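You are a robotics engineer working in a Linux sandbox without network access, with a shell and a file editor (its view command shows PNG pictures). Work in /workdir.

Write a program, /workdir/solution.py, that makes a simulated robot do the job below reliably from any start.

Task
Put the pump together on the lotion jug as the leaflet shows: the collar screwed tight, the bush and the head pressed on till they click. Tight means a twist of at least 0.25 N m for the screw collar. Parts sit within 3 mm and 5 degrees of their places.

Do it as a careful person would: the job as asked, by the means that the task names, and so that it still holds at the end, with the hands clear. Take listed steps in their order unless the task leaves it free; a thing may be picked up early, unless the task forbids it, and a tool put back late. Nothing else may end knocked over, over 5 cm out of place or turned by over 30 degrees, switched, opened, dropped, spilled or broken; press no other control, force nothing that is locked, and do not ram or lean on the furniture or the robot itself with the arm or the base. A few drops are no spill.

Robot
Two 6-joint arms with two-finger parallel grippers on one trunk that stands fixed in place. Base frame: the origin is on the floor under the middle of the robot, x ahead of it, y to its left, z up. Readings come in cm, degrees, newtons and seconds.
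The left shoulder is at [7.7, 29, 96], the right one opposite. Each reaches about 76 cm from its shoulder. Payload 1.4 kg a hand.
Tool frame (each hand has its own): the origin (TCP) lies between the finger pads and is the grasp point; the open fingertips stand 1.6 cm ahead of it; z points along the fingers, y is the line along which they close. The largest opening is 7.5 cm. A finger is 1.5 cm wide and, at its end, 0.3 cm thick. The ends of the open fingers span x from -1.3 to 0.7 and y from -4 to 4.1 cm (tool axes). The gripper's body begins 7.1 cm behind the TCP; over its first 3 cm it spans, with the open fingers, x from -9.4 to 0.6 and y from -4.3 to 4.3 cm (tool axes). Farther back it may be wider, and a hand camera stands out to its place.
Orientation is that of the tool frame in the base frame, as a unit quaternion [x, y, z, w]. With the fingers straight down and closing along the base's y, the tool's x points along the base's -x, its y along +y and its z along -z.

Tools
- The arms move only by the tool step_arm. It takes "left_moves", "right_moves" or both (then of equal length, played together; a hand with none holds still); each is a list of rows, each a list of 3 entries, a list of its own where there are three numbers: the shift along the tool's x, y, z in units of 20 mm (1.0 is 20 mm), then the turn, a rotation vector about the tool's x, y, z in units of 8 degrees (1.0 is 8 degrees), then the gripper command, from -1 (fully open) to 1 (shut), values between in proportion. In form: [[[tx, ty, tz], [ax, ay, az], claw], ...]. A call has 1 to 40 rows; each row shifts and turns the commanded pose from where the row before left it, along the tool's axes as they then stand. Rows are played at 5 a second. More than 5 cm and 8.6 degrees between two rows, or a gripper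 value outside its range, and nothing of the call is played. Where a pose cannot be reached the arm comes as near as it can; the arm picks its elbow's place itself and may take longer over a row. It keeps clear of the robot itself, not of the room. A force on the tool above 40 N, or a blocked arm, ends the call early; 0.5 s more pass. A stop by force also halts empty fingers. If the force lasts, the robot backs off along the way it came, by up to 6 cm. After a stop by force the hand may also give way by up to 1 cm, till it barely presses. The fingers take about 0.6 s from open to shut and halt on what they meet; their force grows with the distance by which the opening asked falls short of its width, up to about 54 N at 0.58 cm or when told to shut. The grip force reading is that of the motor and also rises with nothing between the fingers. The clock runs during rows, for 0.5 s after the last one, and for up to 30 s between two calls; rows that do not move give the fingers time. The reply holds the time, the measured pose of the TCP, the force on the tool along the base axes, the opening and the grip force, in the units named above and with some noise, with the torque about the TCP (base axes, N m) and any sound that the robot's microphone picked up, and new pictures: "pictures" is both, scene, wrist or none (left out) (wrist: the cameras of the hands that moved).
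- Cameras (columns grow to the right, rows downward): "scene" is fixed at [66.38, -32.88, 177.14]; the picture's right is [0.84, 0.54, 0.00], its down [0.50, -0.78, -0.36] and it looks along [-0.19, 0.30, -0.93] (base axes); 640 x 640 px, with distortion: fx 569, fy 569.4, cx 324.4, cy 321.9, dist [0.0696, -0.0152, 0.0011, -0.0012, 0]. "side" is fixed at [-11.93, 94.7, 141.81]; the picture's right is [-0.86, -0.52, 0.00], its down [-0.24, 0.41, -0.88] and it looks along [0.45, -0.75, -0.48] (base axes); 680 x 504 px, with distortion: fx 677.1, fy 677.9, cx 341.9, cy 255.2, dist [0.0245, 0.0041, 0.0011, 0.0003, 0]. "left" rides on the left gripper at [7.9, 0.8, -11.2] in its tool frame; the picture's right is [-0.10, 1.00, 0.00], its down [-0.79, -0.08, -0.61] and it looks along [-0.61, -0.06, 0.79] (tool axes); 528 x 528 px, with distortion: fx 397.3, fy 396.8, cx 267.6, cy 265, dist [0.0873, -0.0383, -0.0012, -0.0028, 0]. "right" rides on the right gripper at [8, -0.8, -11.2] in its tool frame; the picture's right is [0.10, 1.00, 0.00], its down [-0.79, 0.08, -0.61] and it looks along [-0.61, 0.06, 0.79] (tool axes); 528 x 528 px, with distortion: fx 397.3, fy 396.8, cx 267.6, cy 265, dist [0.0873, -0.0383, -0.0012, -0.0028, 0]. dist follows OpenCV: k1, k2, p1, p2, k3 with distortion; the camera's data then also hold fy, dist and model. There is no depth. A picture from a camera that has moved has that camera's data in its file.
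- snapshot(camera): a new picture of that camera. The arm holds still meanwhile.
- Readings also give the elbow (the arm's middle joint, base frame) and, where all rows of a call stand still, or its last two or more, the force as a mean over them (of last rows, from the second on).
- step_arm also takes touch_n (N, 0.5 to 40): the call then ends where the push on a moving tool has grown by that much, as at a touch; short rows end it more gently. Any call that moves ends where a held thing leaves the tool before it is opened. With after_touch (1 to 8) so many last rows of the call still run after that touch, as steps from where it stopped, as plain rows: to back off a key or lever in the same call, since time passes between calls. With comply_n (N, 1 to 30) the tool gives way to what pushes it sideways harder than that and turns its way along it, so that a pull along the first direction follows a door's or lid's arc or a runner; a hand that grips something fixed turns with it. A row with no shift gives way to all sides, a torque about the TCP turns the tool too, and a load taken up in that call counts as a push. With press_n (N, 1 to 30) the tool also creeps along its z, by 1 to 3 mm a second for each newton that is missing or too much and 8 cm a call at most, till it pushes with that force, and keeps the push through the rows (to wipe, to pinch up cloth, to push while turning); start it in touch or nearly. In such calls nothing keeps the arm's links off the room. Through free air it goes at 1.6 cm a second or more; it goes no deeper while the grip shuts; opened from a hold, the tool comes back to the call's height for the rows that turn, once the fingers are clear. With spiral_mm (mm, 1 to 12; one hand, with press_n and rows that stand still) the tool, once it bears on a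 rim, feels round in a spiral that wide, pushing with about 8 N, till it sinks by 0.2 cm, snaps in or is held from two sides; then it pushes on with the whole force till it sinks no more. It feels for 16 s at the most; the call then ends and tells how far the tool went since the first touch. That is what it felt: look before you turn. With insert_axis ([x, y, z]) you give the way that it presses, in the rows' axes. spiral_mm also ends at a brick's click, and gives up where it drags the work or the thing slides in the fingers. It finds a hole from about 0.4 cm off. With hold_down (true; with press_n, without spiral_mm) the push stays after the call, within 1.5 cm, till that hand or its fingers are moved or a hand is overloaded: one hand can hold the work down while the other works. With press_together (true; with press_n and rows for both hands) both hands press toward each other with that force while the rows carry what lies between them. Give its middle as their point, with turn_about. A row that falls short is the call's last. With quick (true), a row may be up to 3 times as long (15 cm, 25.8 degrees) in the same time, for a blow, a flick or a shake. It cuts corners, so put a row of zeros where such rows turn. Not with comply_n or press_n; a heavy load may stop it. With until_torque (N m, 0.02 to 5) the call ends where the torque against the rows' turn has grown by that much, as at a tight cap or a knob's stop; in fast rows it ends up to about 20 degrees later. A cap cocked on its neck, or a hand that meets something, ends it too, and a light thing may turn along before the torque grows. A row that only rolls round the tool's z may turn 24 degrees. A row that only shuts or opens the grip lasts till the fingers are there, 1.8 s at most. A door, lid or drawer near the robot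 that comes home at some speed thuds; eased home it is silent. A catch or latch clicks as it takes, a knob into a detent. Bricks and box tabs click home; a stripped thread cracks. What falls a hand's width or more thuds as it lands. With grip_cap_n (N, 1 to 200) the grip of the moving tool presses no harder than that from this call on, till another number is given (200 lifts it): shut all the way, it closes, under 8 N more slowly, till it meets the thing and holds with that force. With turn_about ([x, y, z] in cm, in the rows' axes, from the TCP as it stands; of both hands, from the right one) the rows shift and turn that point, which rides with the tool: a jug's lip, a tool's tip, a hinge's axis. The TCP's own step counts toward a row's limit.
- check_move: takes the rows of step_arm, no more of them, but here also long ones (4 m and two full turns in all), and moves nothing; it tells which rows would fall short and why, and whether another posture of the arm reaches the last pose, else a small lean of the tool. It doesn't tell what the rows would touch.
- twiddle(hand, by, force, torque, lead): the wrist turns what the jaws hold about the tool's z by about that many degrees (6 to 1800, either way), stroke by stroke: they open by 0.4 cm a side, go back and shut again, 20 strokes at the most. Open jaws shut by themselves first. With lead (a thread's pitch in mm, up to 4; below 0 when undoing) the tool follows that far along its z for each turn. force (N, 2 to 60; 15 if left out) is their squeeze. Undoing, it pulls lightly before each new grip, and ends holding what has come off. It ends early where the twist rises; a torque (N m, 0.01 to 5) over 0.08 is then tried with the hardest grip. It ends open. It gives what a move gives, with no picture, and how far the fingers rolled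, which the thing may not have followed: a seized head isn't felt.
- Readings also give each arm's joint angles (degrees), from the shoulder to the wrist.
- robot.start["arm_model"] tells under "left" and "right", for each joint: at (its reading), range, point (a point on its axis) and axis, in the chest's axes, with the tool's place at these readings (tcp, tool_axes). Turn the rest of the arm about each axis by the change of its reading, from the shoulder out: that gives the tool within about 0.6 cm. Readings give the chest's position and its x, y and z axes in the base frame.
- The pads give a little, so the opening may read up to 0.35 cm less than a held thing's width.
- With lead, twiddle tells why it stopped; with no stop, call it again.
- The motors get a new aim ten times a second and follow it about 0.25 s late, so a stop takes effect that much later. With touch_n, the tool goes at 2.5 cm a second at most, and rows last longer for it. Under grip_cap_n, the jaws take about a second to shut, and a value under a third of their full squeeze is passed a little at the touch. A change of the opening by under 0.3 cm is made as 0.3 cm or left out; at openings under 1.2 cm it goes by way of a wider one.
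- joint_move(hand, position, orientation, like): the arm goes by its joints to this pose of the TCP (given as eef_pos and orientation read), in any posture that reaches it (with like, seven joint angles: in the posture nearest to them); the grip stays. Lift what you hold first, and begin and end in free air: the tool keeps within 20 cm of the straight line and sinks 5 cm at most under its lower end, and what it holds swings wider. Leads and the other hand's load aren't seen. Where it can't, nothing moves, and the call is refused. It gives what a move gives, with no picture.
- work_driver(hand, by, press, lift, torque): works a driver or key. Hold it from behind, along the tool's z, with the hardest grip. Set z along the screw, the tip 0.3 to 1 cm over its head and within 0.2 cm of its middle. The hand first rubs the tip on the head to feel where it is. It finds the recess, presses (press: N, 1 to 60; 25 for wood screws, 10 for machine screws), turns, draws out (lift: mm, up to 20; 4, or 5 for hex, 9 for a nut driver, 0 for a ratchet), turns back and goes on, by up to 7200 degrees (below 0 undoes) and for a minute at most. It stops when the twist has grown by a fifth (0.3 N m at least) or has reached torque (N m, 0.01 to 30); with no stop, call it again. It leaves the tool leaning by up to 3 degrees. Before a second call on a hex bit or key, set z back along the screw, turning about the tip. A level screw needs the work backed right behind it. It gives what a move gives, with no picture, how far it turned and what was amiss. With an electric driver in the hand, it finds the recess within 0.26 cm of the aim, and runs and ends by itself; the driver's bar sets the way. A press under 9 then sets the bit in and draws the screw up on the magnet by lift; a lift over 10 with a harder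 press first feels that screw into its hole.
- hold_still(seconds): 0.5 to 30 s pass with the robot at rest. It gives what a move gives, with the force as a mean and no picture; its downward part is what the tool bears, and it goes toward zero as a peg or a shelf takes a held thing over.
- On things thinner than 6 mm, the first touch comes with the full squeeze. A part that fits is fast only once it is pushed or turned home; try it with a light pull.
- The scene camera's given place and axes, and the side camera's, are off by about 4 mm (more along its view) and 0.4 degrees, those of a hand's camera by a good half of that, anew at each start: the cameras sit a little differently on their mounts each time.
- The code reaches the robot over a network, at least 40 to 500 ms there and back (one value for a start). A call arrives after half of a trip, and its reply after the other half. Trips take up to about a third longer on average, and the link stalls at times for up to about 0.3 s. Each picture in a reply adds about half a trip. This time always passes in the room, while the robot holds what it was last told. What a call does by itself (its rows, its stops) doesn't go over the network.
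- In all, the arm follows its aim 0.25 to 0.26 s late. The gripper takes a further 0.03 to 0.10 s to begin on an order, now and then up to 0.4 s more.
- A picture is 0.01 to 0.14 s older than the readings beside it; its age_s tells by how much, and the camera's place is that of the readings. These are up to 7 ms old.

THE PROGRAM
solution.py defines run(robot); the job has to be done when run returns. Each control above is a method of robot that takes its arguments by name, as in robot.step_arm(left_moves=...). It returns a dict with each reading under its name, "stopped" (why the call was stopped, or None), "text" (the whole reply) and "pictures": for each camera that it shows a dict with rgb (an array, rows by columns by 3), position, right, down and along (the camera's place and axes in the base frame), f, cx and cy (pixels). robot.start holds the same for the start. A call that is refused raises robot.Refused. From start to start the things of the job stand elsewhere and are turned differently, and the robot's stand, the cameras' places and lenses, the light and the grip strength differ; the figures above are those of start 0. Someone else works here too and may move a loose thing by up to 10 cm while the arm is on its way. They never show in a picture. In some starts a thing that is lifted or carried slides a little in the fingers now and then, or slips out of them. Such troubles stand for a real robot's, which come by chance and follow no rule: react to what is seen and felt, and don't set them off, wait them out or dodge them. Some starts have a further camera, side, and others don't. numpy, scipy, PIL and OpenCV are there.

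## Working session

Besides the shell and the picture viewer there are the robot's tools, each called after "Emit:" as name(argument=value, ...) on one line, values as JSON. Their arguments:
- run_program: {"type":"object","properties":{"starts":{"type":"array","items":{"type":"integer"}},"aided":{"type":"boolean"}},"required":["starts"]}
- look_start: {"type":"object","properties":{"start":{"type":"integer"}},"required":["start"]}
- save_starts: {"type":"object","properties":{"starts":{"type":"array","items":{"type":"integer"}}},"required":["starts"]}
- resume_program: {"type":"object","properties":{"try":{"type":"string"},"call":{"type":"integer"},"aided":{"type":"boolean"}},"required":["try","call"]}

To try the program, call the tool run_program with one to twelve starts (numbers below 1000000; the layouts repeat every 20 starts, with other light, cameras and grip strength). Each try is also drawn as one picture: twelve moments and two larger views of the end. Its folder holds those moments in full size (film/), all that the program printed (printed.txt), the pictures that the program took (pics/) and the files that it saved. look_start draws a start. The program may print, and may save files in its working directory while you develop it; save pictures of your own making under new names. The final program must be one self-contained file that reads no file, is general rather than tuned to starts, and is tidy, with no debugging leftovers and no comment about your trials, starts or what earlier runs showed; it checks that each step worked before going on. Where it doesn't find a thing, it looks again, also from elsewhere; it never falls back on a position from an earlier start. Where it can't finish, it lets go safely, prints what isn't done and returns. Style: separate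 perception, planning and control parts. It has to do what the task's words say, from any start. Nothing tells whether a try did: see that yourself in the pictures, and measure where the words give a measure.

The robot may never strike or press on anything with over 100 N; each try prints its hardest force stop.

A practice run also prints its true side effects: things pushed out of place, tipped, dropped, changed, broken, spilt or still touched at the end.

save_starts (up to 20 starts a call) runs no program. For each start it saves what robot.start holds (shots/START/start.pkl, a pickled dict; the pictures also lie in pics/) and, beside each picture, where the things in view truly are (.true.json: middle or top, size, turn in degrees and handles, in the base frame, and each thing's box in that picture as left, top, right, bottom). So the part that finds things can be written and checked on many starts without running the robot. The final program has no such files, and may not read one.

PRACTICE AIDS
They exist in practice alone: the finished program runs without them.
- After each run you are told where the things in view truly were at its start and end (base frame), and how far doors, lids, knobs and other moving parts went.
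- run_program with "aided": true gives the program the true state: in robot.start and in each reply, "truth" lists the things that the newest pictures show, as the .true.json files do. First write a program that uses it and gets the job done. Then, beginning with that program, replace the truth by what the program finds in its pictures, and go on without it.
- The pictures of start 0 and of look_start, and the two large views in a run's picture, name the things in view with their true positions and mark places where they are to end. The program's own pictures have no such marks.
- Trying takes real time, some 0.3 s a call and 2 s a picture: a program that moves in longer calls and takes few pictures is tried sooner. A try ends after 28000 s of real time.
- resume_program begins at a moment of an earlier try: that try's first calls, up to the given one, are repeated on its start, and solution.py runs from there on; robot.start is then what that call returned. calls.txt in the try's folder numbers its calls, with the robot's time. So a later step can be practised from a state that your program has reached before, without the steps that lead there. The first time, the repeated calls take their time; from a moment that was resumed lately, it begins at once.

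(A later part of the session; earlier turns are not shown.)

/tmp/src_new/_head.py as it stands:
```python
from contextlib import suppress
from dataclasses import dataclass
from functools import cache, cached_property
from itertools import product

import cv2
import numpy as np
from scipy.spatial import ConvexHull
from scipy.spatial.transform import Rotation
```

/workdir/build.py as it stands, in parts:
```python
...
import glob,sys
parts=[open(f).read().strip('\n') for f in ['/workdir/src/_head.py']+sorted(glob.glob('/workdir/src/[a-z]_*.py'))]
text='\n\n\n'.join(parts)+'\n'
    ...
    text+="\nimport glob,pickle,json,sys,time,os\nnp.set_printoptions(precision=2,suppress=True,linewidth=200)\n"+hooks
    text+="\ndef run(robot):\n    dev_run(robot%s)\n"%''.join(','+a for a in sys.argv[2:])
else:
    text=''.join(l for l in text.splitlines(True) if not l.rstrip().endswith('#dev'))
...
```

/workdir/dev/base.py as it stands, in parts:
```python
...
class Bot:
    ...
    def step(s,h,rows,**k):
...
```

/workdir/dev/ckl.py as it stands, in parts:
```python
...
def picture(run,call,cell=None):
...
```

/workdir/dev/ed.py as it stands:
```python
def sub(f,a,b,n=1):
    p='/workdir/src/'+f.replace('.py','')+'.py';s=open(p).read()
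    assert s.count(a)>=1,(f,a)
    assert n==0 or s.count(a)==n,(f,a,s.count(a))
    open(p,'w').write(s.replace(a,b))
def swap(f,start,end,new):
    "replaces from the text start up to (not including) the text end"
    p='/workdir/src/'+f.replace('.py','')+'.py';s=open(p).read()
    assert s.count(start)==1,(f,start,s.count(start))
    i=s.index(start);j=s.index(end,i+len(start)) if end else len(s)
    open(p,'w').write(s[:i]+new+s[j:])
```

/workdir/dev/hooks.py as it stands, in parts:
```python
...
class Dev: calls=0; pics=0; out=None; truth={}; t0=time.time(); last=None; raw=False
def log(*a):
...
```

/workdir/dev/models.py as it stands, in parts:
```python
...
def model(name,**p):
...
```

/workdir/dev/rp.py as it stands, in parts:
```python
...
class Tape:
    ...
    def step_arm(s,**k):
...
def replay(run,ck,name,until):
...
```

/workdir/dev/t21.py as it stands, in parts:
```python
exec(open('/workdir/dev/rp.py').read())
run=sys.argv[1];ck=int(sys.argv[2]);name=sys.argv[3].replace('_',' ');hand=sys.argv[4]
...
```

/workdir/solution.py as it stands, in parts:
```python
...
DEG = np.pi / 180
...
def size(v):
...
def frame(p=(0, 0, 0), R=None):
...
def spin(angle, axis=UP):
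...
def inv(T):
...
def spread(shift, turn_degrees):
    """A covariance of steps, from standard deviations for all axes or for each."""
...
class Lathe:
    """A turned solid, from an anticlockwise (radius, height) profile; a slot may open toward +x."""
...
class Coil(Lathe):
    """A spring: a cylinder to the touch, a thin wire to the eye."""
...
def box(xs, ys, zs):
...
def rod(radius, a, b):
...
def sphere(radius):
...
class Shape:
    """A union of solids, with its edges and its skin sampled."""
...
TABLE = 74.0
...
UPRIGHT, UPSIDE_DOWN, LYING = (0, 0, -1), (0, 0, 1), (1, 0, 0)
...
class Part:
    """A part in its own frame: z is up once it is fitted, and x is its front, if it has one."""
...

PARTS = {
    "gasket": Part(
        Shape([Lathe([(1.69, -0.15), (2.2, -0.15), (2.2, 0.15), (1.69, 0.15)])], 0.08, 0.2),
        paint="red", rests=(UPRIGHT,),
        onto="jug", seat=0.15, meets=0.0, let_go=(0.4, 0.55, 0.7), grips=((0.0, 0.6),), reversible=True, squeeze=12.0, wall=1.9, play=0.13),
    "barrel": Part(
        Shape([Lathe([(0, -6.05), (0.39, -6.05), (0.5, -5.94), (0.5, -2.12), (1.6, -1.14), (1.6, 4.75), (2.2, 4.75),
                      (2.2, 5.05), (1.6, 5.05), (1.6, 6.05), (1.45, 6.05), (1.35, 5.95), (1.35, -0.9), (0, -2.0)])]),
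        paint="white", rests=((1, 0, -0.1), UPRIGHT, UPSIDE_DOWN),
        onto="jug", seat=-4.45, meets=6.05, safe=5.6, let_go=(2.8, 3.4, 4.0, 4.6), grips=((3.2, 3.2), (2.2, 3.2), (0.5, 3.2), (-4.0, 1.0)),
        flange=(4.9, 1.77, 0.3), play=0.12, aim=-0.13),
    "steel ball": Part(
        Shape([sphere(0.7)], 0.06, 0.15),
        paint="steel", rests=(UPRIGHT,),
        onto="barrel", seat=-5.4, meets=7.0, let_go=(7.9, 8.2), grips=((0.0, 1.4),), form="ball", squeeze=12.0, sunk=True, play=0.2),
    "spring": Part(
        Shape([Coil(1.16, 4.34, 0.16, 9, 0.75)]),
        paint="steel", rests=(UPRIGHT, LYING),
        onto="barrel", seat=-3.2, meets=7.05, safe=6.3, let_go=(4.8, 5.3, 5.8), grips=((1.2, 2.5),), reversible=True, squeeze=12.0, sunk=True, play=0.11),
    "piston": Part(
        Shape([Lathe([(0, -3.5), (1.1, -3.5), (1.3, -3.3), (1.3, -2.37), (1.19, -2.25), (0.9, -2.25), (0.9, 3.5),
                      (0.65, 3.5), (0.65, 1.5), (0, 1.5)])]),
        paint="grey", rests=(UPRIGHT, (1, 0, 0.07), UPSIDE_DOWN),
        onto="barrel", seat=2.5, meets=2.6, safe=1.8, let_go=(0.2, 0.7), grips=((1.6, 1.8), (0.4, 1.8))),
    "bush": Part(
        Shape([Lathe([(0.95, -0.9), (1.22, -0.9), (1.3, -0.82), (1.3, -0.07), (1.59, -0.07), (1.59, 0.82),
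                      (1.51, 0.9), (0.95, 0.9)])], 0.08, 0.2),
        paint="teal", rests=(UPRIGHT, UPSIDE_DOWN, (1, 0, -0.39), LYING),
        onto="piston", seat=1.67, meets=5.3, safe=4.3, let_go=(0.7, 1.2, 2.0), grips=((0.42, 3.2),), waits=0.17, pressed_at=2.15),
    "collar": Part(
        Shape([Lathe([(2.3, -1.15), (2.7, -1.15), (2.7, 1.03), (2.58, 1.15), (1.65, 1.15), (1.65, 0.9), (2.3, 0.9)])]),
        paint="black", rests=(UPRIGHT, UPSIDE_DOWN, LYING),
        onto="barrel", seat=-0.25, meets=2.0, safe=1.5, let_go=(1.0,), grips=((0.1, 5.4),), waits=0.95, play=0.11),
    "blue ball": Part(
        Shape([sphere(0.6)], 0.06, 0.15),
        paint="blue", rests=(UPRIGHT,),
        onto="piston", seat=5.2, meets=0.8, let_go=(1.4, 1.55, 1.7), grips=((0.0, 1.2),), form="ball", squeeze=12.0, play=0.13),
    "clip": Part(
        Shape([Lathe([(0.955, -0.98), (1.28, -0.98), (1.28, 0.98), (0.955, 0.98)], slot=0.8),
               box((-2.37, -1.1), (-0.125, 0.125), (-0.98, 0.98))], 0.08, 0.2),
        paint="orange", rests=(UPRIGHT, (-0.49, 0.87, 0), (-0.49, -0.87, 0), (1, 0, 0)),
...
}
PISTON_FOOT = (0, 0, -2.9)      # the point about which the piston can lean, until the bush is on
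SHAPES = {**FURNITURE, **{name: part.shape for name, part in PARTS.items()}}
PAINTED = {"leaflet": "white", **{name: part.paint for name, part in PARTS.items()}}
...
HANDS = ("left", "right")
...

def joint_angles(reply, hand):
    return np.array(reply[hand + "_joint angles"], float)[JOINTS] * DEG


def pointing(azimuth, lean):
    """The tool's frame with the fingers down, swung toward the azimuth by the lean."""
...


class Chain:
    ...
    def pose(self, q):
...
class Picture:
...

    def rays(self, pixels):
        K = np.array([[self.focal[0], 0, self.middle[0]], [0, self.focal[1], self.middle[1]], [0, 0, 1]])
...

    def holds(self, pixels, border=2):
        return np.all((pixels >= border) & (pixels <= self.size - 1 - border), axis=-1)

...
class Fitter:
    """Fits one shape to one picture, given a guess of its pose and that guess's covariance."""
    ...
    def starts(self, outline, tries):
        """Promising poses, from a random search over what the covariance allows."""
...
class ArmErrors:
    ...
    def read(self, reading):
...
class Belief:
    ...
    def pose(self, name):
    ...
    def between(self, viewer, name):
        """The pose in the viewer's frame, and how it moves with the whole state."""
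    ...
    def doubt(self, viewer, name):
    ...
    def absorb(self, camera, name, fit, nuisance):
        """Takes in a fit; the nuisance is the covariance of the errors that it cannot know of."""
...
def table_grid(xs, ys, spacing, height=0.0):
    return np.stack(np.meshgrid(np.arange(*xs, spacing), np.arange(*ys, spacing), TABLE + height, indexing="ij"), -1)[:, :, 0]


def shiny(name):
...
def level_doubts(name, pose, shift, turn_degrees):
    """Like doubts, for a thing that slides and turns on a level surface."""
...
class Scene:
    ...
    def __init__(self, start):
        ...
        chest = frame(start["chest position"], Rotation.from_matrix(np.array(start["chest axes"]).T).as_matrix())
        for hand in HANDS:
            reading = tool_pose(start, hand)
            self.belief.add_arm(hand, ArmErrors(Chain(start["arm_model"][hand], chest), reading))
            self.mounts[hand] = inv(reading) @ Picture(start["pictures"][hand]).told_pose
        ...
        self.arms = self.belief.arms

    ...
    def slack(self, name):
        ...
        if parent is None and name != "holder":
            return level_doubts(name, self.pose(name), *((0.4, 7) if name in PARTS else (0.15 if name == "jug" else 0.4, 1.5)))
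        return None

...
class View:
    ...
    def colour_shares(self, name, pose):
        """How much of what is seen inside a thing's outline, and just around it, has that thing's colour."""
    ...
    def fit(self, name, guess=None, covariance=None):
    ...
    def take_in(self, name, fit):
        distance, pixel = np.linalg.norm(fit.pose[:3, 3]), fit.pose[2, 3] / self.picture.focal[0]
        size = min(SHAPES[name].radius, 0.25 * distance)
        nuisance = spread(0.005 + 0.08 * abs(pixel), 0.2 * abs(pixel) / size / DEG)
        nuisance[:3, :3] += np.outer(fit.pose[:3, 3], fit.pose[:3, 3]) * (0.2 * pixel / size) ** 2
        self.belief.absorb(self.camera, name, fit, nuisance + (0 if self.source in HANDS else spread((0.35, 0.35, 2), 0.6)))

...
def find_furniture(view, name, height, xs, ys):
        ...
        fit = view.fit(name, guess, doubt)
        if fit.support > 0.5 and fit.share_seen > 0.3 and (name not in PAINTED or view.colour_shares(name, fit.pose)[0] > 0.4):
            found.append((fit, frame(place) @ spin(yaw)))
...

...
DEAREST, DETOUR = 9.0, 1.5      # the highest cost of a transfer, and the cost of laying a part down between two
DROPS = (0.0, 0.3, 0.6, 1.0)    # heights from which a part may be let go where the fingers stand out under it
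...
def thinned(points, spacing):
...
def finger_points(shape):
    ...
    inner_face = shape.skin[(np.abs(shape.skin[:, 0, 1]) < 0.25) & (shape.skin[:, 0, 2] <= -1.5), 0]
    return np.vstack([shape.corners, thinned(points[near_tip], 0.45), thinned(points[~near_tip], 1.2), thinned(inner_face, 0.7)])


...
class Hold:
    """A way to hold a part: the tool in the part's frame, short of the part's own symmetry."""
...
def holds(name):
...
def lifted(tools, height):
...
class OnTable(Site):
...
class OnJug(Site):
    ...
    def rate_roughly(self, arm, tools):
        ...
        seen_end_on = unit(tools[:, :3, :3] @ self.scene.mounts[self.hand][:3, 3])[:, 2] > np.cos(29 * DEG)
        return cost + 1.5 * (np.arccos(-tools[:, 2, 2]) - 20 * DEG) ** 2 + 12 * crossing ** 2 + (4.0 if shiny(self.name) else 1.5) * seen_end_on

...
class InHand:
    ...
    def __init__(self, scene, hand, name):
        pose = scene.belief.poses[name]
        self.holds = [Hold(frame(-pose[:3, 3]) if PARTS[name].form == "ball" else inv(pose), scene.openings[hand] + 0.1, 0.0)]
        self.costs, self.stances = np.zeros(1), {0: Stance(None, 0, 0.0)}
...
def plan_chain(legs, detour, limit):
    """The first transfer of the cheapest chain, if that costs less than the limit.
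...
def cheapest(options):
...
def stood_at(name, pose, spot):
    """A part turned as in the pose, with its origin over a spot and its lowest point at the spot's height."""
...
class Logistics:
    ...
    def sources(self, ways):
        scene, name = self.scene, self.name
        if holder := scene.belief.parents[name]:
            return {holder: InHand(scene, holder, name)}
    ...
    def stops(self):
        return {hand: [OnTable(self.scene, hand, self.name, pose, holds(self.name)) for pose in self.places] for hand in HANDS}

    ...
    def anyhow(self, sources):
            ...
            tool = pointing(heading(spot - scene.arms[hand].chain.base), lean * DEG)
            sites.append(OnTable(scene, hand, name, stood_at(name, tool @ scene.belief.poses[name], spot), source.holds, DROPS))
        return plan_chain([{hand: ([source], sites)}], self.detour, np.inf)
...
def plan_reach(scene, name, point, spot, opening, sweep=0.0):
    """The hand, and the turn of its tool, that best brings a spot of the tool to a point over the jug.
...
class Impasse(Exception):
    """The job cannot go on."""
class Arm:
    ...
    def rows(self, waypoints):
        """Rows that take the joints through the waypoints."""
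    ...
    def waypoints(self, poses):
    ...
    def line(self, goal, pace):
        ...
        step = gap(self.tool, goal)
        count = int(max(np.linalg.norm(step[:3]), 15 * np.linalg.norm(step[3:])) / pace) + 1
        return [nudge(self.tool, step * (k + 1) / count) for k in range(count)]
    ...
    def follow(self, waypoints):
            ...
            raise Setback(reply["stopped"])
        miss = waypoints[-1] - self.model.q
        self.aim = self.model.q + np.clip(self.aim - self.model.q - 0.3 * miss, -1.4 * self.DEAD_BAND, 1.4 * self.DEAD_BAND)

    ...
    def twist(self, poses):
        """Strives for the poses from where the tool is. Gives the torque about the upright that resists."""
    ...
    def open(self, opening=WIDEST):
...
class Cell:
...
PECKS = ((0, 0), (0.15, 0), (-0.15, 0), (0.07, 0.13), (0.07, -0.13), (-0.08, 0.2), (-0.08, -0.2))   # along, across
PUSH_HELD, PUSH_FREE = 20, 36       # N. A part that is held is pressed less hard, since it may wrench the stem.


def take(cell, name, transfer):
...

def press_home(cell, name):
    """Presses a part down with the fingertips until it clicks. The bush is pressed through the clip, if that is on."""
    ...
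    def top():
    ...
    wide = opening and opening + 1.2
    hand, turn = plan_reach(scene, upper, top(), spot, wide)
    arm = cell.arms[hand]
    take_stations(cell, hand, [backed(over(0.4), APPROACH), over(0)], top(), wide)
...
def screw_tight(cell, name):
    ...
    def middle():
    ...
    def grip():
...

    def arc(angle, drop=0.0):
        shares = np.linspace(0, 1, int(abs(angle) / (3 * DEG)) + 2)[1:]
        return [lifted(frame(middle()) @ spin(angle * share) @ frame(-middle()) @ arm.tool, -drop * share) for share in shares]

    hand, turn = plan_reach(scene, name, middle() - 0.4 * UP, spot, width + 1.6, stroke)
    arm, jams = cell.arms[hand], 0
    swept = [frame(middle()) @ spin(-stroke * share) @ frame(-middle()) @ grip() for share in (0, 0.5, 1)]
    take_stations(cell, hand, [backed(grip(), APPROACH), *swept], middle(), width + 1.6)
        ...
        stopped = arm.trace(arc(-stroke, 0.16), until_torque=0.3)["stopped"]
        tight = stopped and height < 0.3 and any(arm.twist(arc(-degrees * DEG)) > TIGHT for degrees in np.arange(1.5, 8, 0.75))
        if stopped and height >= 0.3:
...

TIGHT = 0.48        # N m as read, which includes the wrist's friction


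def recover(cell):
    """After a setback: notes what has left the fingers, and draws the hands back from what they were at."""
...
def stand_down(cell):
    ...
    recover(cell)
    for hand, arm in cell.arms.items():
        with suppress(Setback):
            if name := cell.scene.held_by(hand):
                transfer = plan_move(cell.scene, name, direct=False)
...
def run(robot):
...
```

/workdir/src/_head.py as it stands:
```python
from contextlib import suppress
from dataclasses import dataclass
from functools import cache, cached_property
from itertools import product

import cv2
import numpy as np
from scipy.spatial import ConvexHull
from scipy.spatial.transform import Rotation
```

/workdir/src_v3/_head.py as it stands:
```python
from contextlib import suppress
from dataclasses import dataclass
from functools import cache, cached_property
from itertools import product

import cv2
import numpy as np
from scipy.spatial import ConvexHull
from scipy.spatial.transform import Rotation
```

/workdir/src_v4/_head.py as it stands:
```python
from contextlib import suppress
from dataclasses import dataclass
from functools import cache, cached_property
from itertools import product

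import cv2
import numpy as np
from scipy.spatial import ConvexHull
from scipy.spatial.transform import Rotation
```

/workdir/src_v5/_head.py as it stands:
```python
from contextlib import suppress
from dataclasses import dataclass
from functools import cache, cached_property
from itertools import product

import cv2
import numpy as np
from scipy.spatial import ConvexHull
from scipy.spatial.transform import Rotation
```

```bash
cd /workdir; cp -r src src_v6; cat > /tmp/e1.py <<'EOF'
exec(open('/workdir/dev/ed.py').read())
p='/workdir/src/_head.py';s=open(p).read()
open(p,'w').write('''"""Puts the pump together on the lotion jug, in the order that the leaflet shows.

Geometry    models of the parts, the furniture and the arms
Perception  fits those models to pictures; one filter holds all poses, and the errors of arms and cameras
Planning    chooses grasps, places to regrasp, viewpoints and routes
Control     turns joint paths into rows, and works the grippers
The job     takes each part to its seat, checks it there, and takes a failed step up afresh
"""

'''+s)
swap('c_kinematics','def joint_angles','def pointing','')
swap('d_view','    def rays(self','    def holds(self','')
swap('b_parts','PARTS = {\n','PISTON_FOOT','''PARTS = {
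    "gasket": Part(
        Shape([Lathe([(1.69, -0.15), (2.2, -0.15), (2.2, 0.15), (1.69, 0.15)])], 0.08, 0.2),
        paint="red", rests=(UPRIGHT,), reversible=True,
        onto="jug", seat=0.15, meets=0.0, let_go=(0.4, 0.55, 0.7), play=0.13,
        grips=((0.0, 0.6),), squeeze=12.0, wall=1.9),
    "barrel": Part(
        Shape([Lathe([(0, -6.05), (0.39, -6.05), (0.5, -5.94), (0.5, -2.12), (1.6, -1.14), (1.6, 4.75), (2.2, 4.75),
                      (2.2, 5.05), (1.6, 5.05), (1.6, 6.05), (1.45, 6.05), (1.35, 5.95), (1.35, -0.9), (0, -2.0)])]),
        paint="white", rests=((1, 0, -0.1), UPRIGHT, UPSIDE_DOWN),
        onto="jug", seat=-4.45, meets=6.05, safe=5.6, let_go=(2.8, 3.4, 4.0, 4.6), play=0.12, aim=-0.13,
        grips=((3.2, 3.2), (2.2, 3.2), (0.5, 3.2), (-4.0, 1.0)), flange=(4.9, 1.77, 0.3)),
    "steel ball": Part(
        Shape([sphere(0.7)], 0.06, 0.15),
        paint="steel", rests=(UPRIGHT,), form="ball",
        onto="barrel", seat=-5.4, meets=7.0, let_go=(7.9, 8.2), play=0.2, sunk=True,
        grips=((0.0, 1.4),), squeeze=12.0),
    "spring": Part(
        Shape([Coil(1.16, 4.34, 0.16, 9, 0.75)]),
        paint="steel", rests=(UPRIGHT, LYING), reversible=True,
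        onto="barrel", seat=-3.2, meets=7.05, safe=6.3, let_go=(4.8, 5.3, 5.8), play=0.11, sunk=True,
        grips=((1.2, 2.5),), squeeze=12.0),
    "piston": Part(
        Shape([Lathe([(0, -3.5), (1.1, -3.5), (1.3, -3.3), (1.3, -2.37), (1.19, -2.25), (0.9, -2.25), (0.9, 3.5),
                      (0.65, 3.5), (0.65, 1.5), (0, 1.5)])]),
        paint="grey", rests=(UPRIGHT, (1, 0, 0.07), UPSIDE_DOWN),
        onto="barrel", seat=2.5, meets=2.6, safe=1.8, let_go=(0.2, 0.7),
        grips=((1.6, 1.8), (0.4, 1.8))),
    "bush": Part(
        Shape([Lathe([(0.95, -0.9), (1.22, -0.9), (1.3, -0.82), (1.3, -0.07), (1.59, -0.07), (1.59, 0.82),
                      (1.51, 0.9), (0.95, 0.9)])], 0.08, 0.2),
        paint="teal", rests=(UPRIGHT, UPSIDE_DOWN, (1, 0, -0.39), LYING),
        onto="piston", seat=1.67, meets=5.3, safe=4.3, let_go=(0.7, 1.2, 2.0), waits=0.17, pressed_at=2.15,
        grips=((0.42, 3.2),)),
    "collar": Part(
        Shape([Lathe([(2.3, -1.15), (2.7, -1.15), (2.7, 1.03), (2.58, 1.15), (1.65, 1.15), (1.65, 0.9), (2.3, 0.9)])]),
        paint="black", rests=(UPRIGHT, UPSIDE_DOWN, LYING),
        onto="barrel", seat=-0.25, meets=2.0, safe=1.5, let_go=(1.0,), play=0.11, waits=0.95,
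        grips=((0.1, 5.4),)),
    "blue ball": Part(
        Shape([sphere(0.6)], 0.06, 0.15),
        paint="blue", rests=(UPRIGHT,), form="ball",
        onto="piston", seat=5.2, meets=0.8, let_go=(1.4, 1.55, 1.7), play=0.13,
        grips=((0.0, 1.2),), squeeze=12.0),
    "clip": Part(
        Shape([Lathe([(0.955, -0.98), (1.28, -0.98), (1.28, 0.98), (0.955, 0.98)], slot=0.8),
               box((-2.37, -1.1), (-0.125, 0.125), (-0.98, 0.98))], 0.08, 0.2),
        paint="orange", rests=(UPRIGHT, (-0.49, 0.87, 0), (-0.49, -0.87, 0), (1, 0, 0)), form="keyed",
        onto="piston", seat=3.55, meets=3.45, safe=2.5, let_go=(0.15, 0.6), aim=0.03,
        grips=((0.2, 2.56),), sway=30.0),
    "head": Part(
        Shape([Lathe([(0.93, -1.4), (1.25, -1.4), (1.25, 0.3), (1.88, 0.3), (1.88, 1.19), (1.2, 1.37), (0, 1.45),
                      (0, 0.1), (0.93, 0.1)]),
               rod(0.42, (1.5, 0, 0.81), (4.56, 0, 0.68)), rod(0.42, (4.46, 0, 0.78), (5.2, 0, -0.29))]),
        paint="black", rests=(UPRIGHT, (0.07, 0, 1), (0.23, 0.91, -0.35), (0.23, -0.91, -0.35)), form="keyed",
        onto="piston", seat=6.12, meets=1.3, safe=1.1, let_go=(0.0,), waits=0.6, pressed_at=0.0,
        grips=((0.75, 3.76), (-0.65, 2.5))),
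}
''')
sub('f_scene','''    return np.stack(np.meshgrid(np.arange(*xs, spacing), np.arange(*ys, spacing), TABLE + height, indexing="ij"), -1)[:, :, 0]''',
'''    axes = np.arange(*xs, spacing), np.arange(*ys, spacing), TABLE + height
    return np.stack(np.meshgrid(*axes, indexing="ij"), -1)[:, :, 0]''')
sub('f_scene','''            return level_doubts(name, self.pose(name), *((0.4, 7) if name in PARTS else (0.15 if name == "jug" else 0.4, 1.5)))''',
'''            return level_doubts(name, self.pose(name), 0.15 if name == "jug" else 0.4, 7 if name in PARTS else 1.5)''')
sub('g_finder','''        if fit.support > 0.5 and fit.share_seen > 0.3 and (name not in PAINTED or view.colour_shares(name, fit.pose)[0] > 0.4):''',
'''        if (fit.support > 0.5 and fit.share_seen > 0.3
                and (name not in PAINTED or view.colour_shares(name, fit.pose)[0] > 0.4)):''')
sub('m_planner','''    return np.vstack([shape.corners, thinned(points[near_tip], 0.45), thinned(points[~near_tip], 1.2), thinned(inner_face, 0.7)])''',
'''    return np.vstack([shape.corners, thinned(points[near_tip], 0.45), thinned(points[~near_tip], 1.2),
                      thinned(inner_face, 0.7)])''')
sub('m_planner','''        return cost + 1.5 * (np.arccos(-tools[:, 2, 2]) - 20 * DEG) ** 2 + 12 * crossing ** 2 + (4.0 if shiny(self.name) else 1.5) * seen_end_on''',
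'''        cost += 1.5 * (np.arccos(-tools[:, 2, 2]) - 20 * DEG) ** 2 + 12 * crossing ** 2
        return cost + (4.0 if shiny(self.name) else 1.5) * seen_end_on''')
sub('m_planner','''        self.holds = [Hold(frame(-pose[:3, 3]) if PARTS[name].form == "ball" else inv(pose), scene.openings[hand] + 0.1, 0.0)]''',
'''        tool = frame(-pose[:3, 3]) if PARTS[name].form == "ball" else inv(pose)
        self.holds = [Hold(tool, scene.openings[hand] + 0.1, 0.0)]''')
sub('m_planner','''        return {hand: [OnTable(self.scene, hand, self.name, pose, holds(self.name)) for pose in self.places] for hand in HANDS}''',
'''        scene, name = self.scene, self.name
        return {hand: [OnTable(scene, hand, name, pose, holds(name)) for pose in self.places] for hand in HANDS}''')
sub('m_planner','''            sites.append(OnTable(scene, hand, name, stood_at(name, tool @ scene.belief.poses[name], spot), source.holds, DROPS))''',
'''            pose = stood_at(name, tool @ scene.belief.poses[name], spot)
            sites.append(OnTable(scene, hand, name, pose, source.holds, DROPS))''')
sub('t_task','''    def arc(angle, drop=0.0):
        shares = np.linspace(0, 1, int(abs(angle) / (3 * DEG)) + 2)[1:]
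        return [lifted(frame(middle()) @ spin(angle * share) @ frame(-middle()) @ arm.tool, -drop * share) for share in shares]
''','''    def turned(tool, angle):
        return frame(middle()) @ spin(angle) @ frame(-middle()) @ tool

    def arc(angle, drop=0.0):
        shares = np.linspace(0, 1, int(abs(angle) / (3 * DEG)) + 2)[1:]
        return [lifted(turned(arm.tool, angle * share), -drop * share) for share in shares]

    def holds_fast():
        return any(arm.twist(arc(-degrees * DEG)) > TIGHT for degrees in np.arange(1.5, 8, 0.75))
''')
sub('t_task','''    swept = [frame(middle()) @ spin(-stroke * share) @ frame(-middle()) @ grip() for share in (0, 0.5, 1)]''',
'''    swept = [turned(grip(), -stroke * share) for share in (0, 0.5, 1)]''')
sub('t_task','''        tight = stopped and height < 0.3 and any(arm.twist(arc(-degrees * DEG)) > TIGHT for degrees in np.arange(1.5, 8, 0.75))''',
'''        tight = stopped and height < 0.3 and holds_fast()''')
sub('t_task','''TIGHT = 0.48        # N m as read, which includes the wrist's friction


''','')
sub('t_task','''PUSH_HELD, PUSH_FREE = 20, 36       # N. A part that is held is pressed less hard, since it may wrench the stem.
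''','''PUSH_HELD, PUSH_FREE = 20, 36       # N. A part that is held is pressed less hard, since it may wrench the stem.
TIGHT = 0.48                        # N m as read, which includes the wrist's friction
''')
sub('t_task','''    for hand, arm in cell.arms.items():
        with suppress(Setback):
            if name :=''','''    for hand in HANDS:
        with suppress(Setback):
            if name :=''')
sub('t_task','''def run(robot):
''','''def run(robot):
''')
sub('t_task','''    hand, turn = plan_reach(scene, upper, top(), spot, wide)
''','''    hand, turn = reach_for(scene, upper, top(), spot, wide)
''')
sub('t_task','''    hand, turn = plan_reach(scene, name, middle()''','''    hand, turn = reach_for(scene, name, middle()''')
sub('t_task','''def press_home(cell, name):''','''def reach_for(scene, name, *arguments):
    hand, turn = plan_reach(scene, name, *arguments)
    if hand is None:
        raise Impasse(f"neither hand can get at the {name}")
    return hand, turn


def press_home(cell, name):''')
EOF
python /tmp/e1.py; python build.py; awk 'length>120{print FILENAME": "FNR": "length": "substr($0,1,140)}' solution.py
```

```text
2812 lines
solution.py: 1273: 124:         self.belief.absorb(self.camera, name, fit, nuisance + (0 if self.source in HANDS else spread((0.35, 0.35, 2), 0.6)))
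solution.py: 1324: 121:         guess, covariance = self.belief.between(self.camera, self.source)[0], self.belief.doubt(self.camera, self.source)
solution.py: 1851: 122:             costs = np.array([start.costs for start in starts]) + leaving.min(0) + [hold.cost for hold in starts[0].holds]
solution.py: 1998: 123:                 best = cheapest([best, plan_chain(legs, self.detour, min(best.cost, len(legs) * (DEAREST + self.detour)))])
solution.py: 2057: 125:     options = np.array(list(product(range(-90, 91, 10), range(-5, 61, 5), (1, 1.15, 1.35, 1.7, 2.2)))) * [DEG, DEG, distance]
solution.py: 2110: 121:                 reply = self.robot.step_arm(**{self.hand + "_moves": rows[first:first + 40]}, pictures="none", **options)
solution.py: 2127: 122:         for following in np.linspace(self.aim, aim, int(max(size(whole[:3]) / 3.5, size(whole[3:]) / (7 * DEG))) + 2)[1:]:
solution.py: 2139: 123:             count = max(np.linalg.norm(whole[:3]) / 2.5, np.linalg.norm(whole[3:]) / (5 * DEG), step[3:].max() / (4 * DEG))
solution.py: 2168: 124:         self.aim = self.model.q + np.clip(self.aim - self.model.q - 0.3 * miss, -1.4 * self.DEAD_BAND, 1.4 * self.DEAD_BAND)
```

```bash
cd /workdir; cat > /tmp/e1.py <<'EOF'
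exec(open('/workdir/dev/ed.py').read())
sub('f_scene','''        self.belief.absorb(self.camera, name, fit, nuisance + (0 if self.source in HANDS else spread((0.35, 0.35, 2), 0.6)))''',
'''        if self.source not in HANDS:
            nuisance += spread((0.35, 0.35, 2), 0.6)
        self.belief.absorb(self.camera, name, fit, nuisance)''')
sub('f_scene','''        guess, covariance = self.belief.between(self.camera, self.source)[0], self.belief.doubt(self.camera, self.source)
        fit = Fitter(self.picture, self.picture.edges, fingers, guess, covariance,''','''        guess, doubt = self.belief.between(self.camera, self.source)[0], self.belief.doubt(self.camera, self.source)
        fit = Fitter(self.picture, self.picture.edges, fingers, guess, doubt,''')
sub('f_scene','''        size = min(SHAPES[name].radius, 0.25 * distance)
        nuisance = spread(0.005 + 0.08 * abs(pixel), 0.2 * abs(pixel) / size / DEG)
        nuisance[:3, :3] += np.outer(fit.pose[:3, 3], fit.pose[:3, 3]) * (0.2 * pixel / size) ** 2''','''        radius = min(SHAPES[name].radius, 0.25 * distance)
        nuisance = spread(0.005 + 0.08 * abs(pixel), 0.2 * abs(pixel) / radius / DEG)
        nuisance[:3, :3] += np.outer(fit.pose[:3, 3], fit.pose[:3, 3]) * (0.2 * pixel / radius) ** 2''')
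sub('m_planner','''            costs = np.array([start.costs for start in starts]) + leaving.min(0) + [hold.cost for hold in starts[0].holds]''',
'''            holding = [hold.cost for hold in starts[0].holds]
            costs = np.array([start.costs for start in starts]) + leaving.min(0) + holding''')
sub('m_planner','''                best = cheapest([best, plan_chain(legs, self.detour, min(best.cost, len(legs) * (DEAREST + self.detour)))])''',
'''                limit = min(best.cost, len(legs) * (DEAREST + self.detour))
                best = cheapest([best, plan_chain(legs, self.detour, limit)])''')
sub('m_planner','''    options = np.array(list(product(range(-90, 91, 10), range(-5, 61, 5), (1, 1.15, 1.35, 1.7, 2.2)))) * [DEG, DEG, distance]''',
'''    options = product(range(-90, 91, 10), range(-5, 61, 5), (1, 1.15, 1.35, 1.7, 2.2))
    options = np.array(list(options)) * [DEG, DEG, distance]''')
sub('p_control','''            try:
                reply = self.robot.step_arm(**{self.hand + "_moves": rows[first:first + 40]}, pictures="none", **options)''',
'''            moves = {self.hand + "_moves": rows[first:first + 40]}
            try:
                reply = self.robot.step_arm(**moves, pictures="none", **options)''')
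sub('p_control','''        for following in np.linspace(self.aim, aim, int(max(size(whole[:3]) / 3.5, size(whole[3:]) / (7 * DEG))) + 2)[1:]:''',
'''        count = max(size(whole[:3]) / 3.5, size(whole[3:]) / (7 * DEG))
        for following in np.linspace(self.aim, aim, int(count) + 2)[1:]:''')
sub('p_control','''max(np.linalg.norm(whole[:3]) / 2.5, np.linalg.norm(whole[3:]) / (5 * DEG), step''','''max(size(whole[:3]) / 2.5, size(whole[3:]) / (5 * DEG), step''')
sub('p_control','''int(max(np.linalg.norm(step[:3]), 15 * np.linalg.norm(step[3:])) / pace)''','''int(max(size(step[:3]), 15 * size(step[3:])) / pace)''')
sub('p_control','''        miss = waypoints[-1] - self.model.q
        self.aim = self.model.q + np.clip(self.aim - self.model.q - 0.3 * miss, -1.4 * self.DEAD_BAND, 1.4 * self.DEAD_BAND)''',
'''        lead = self.aim - self.model.q - 0.3 * (waypoints[-1] - self.model.q)
        self.aim = self.model.q + np.clip(lead, -1.4 * self.DEAD_BAND, 1.4 * self.DEAD_BAND)''')
EOF
python /tmp/e1.py; python build.py; awk 'length>120' solution.py | wc -l; grep -n "joint_angles\|\.rays(" dev/hooks.py dev/truthy.py; OMP_NUM_THREADS=1 python - <<'EOF'
exec(open('/workdir/dev/rp.py').read())
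import re
L=open('/workdir/runs/039_start289/log.txt').read()
ck=int(re.findall(r'CHECKPOINT bush (\d+)',L)[0]);end=int(re.findall(r'CHECKPOINT collar (\d+)',L)[0]);t0=time.time()
c=replay('039_start289',ck,'collar',end+1);print(Dev.calls,end,time.time()-t0)
EOF
python build.py dev
```

```text
2819 lines
0
374 374 14.572028160095215
2958 lines
```

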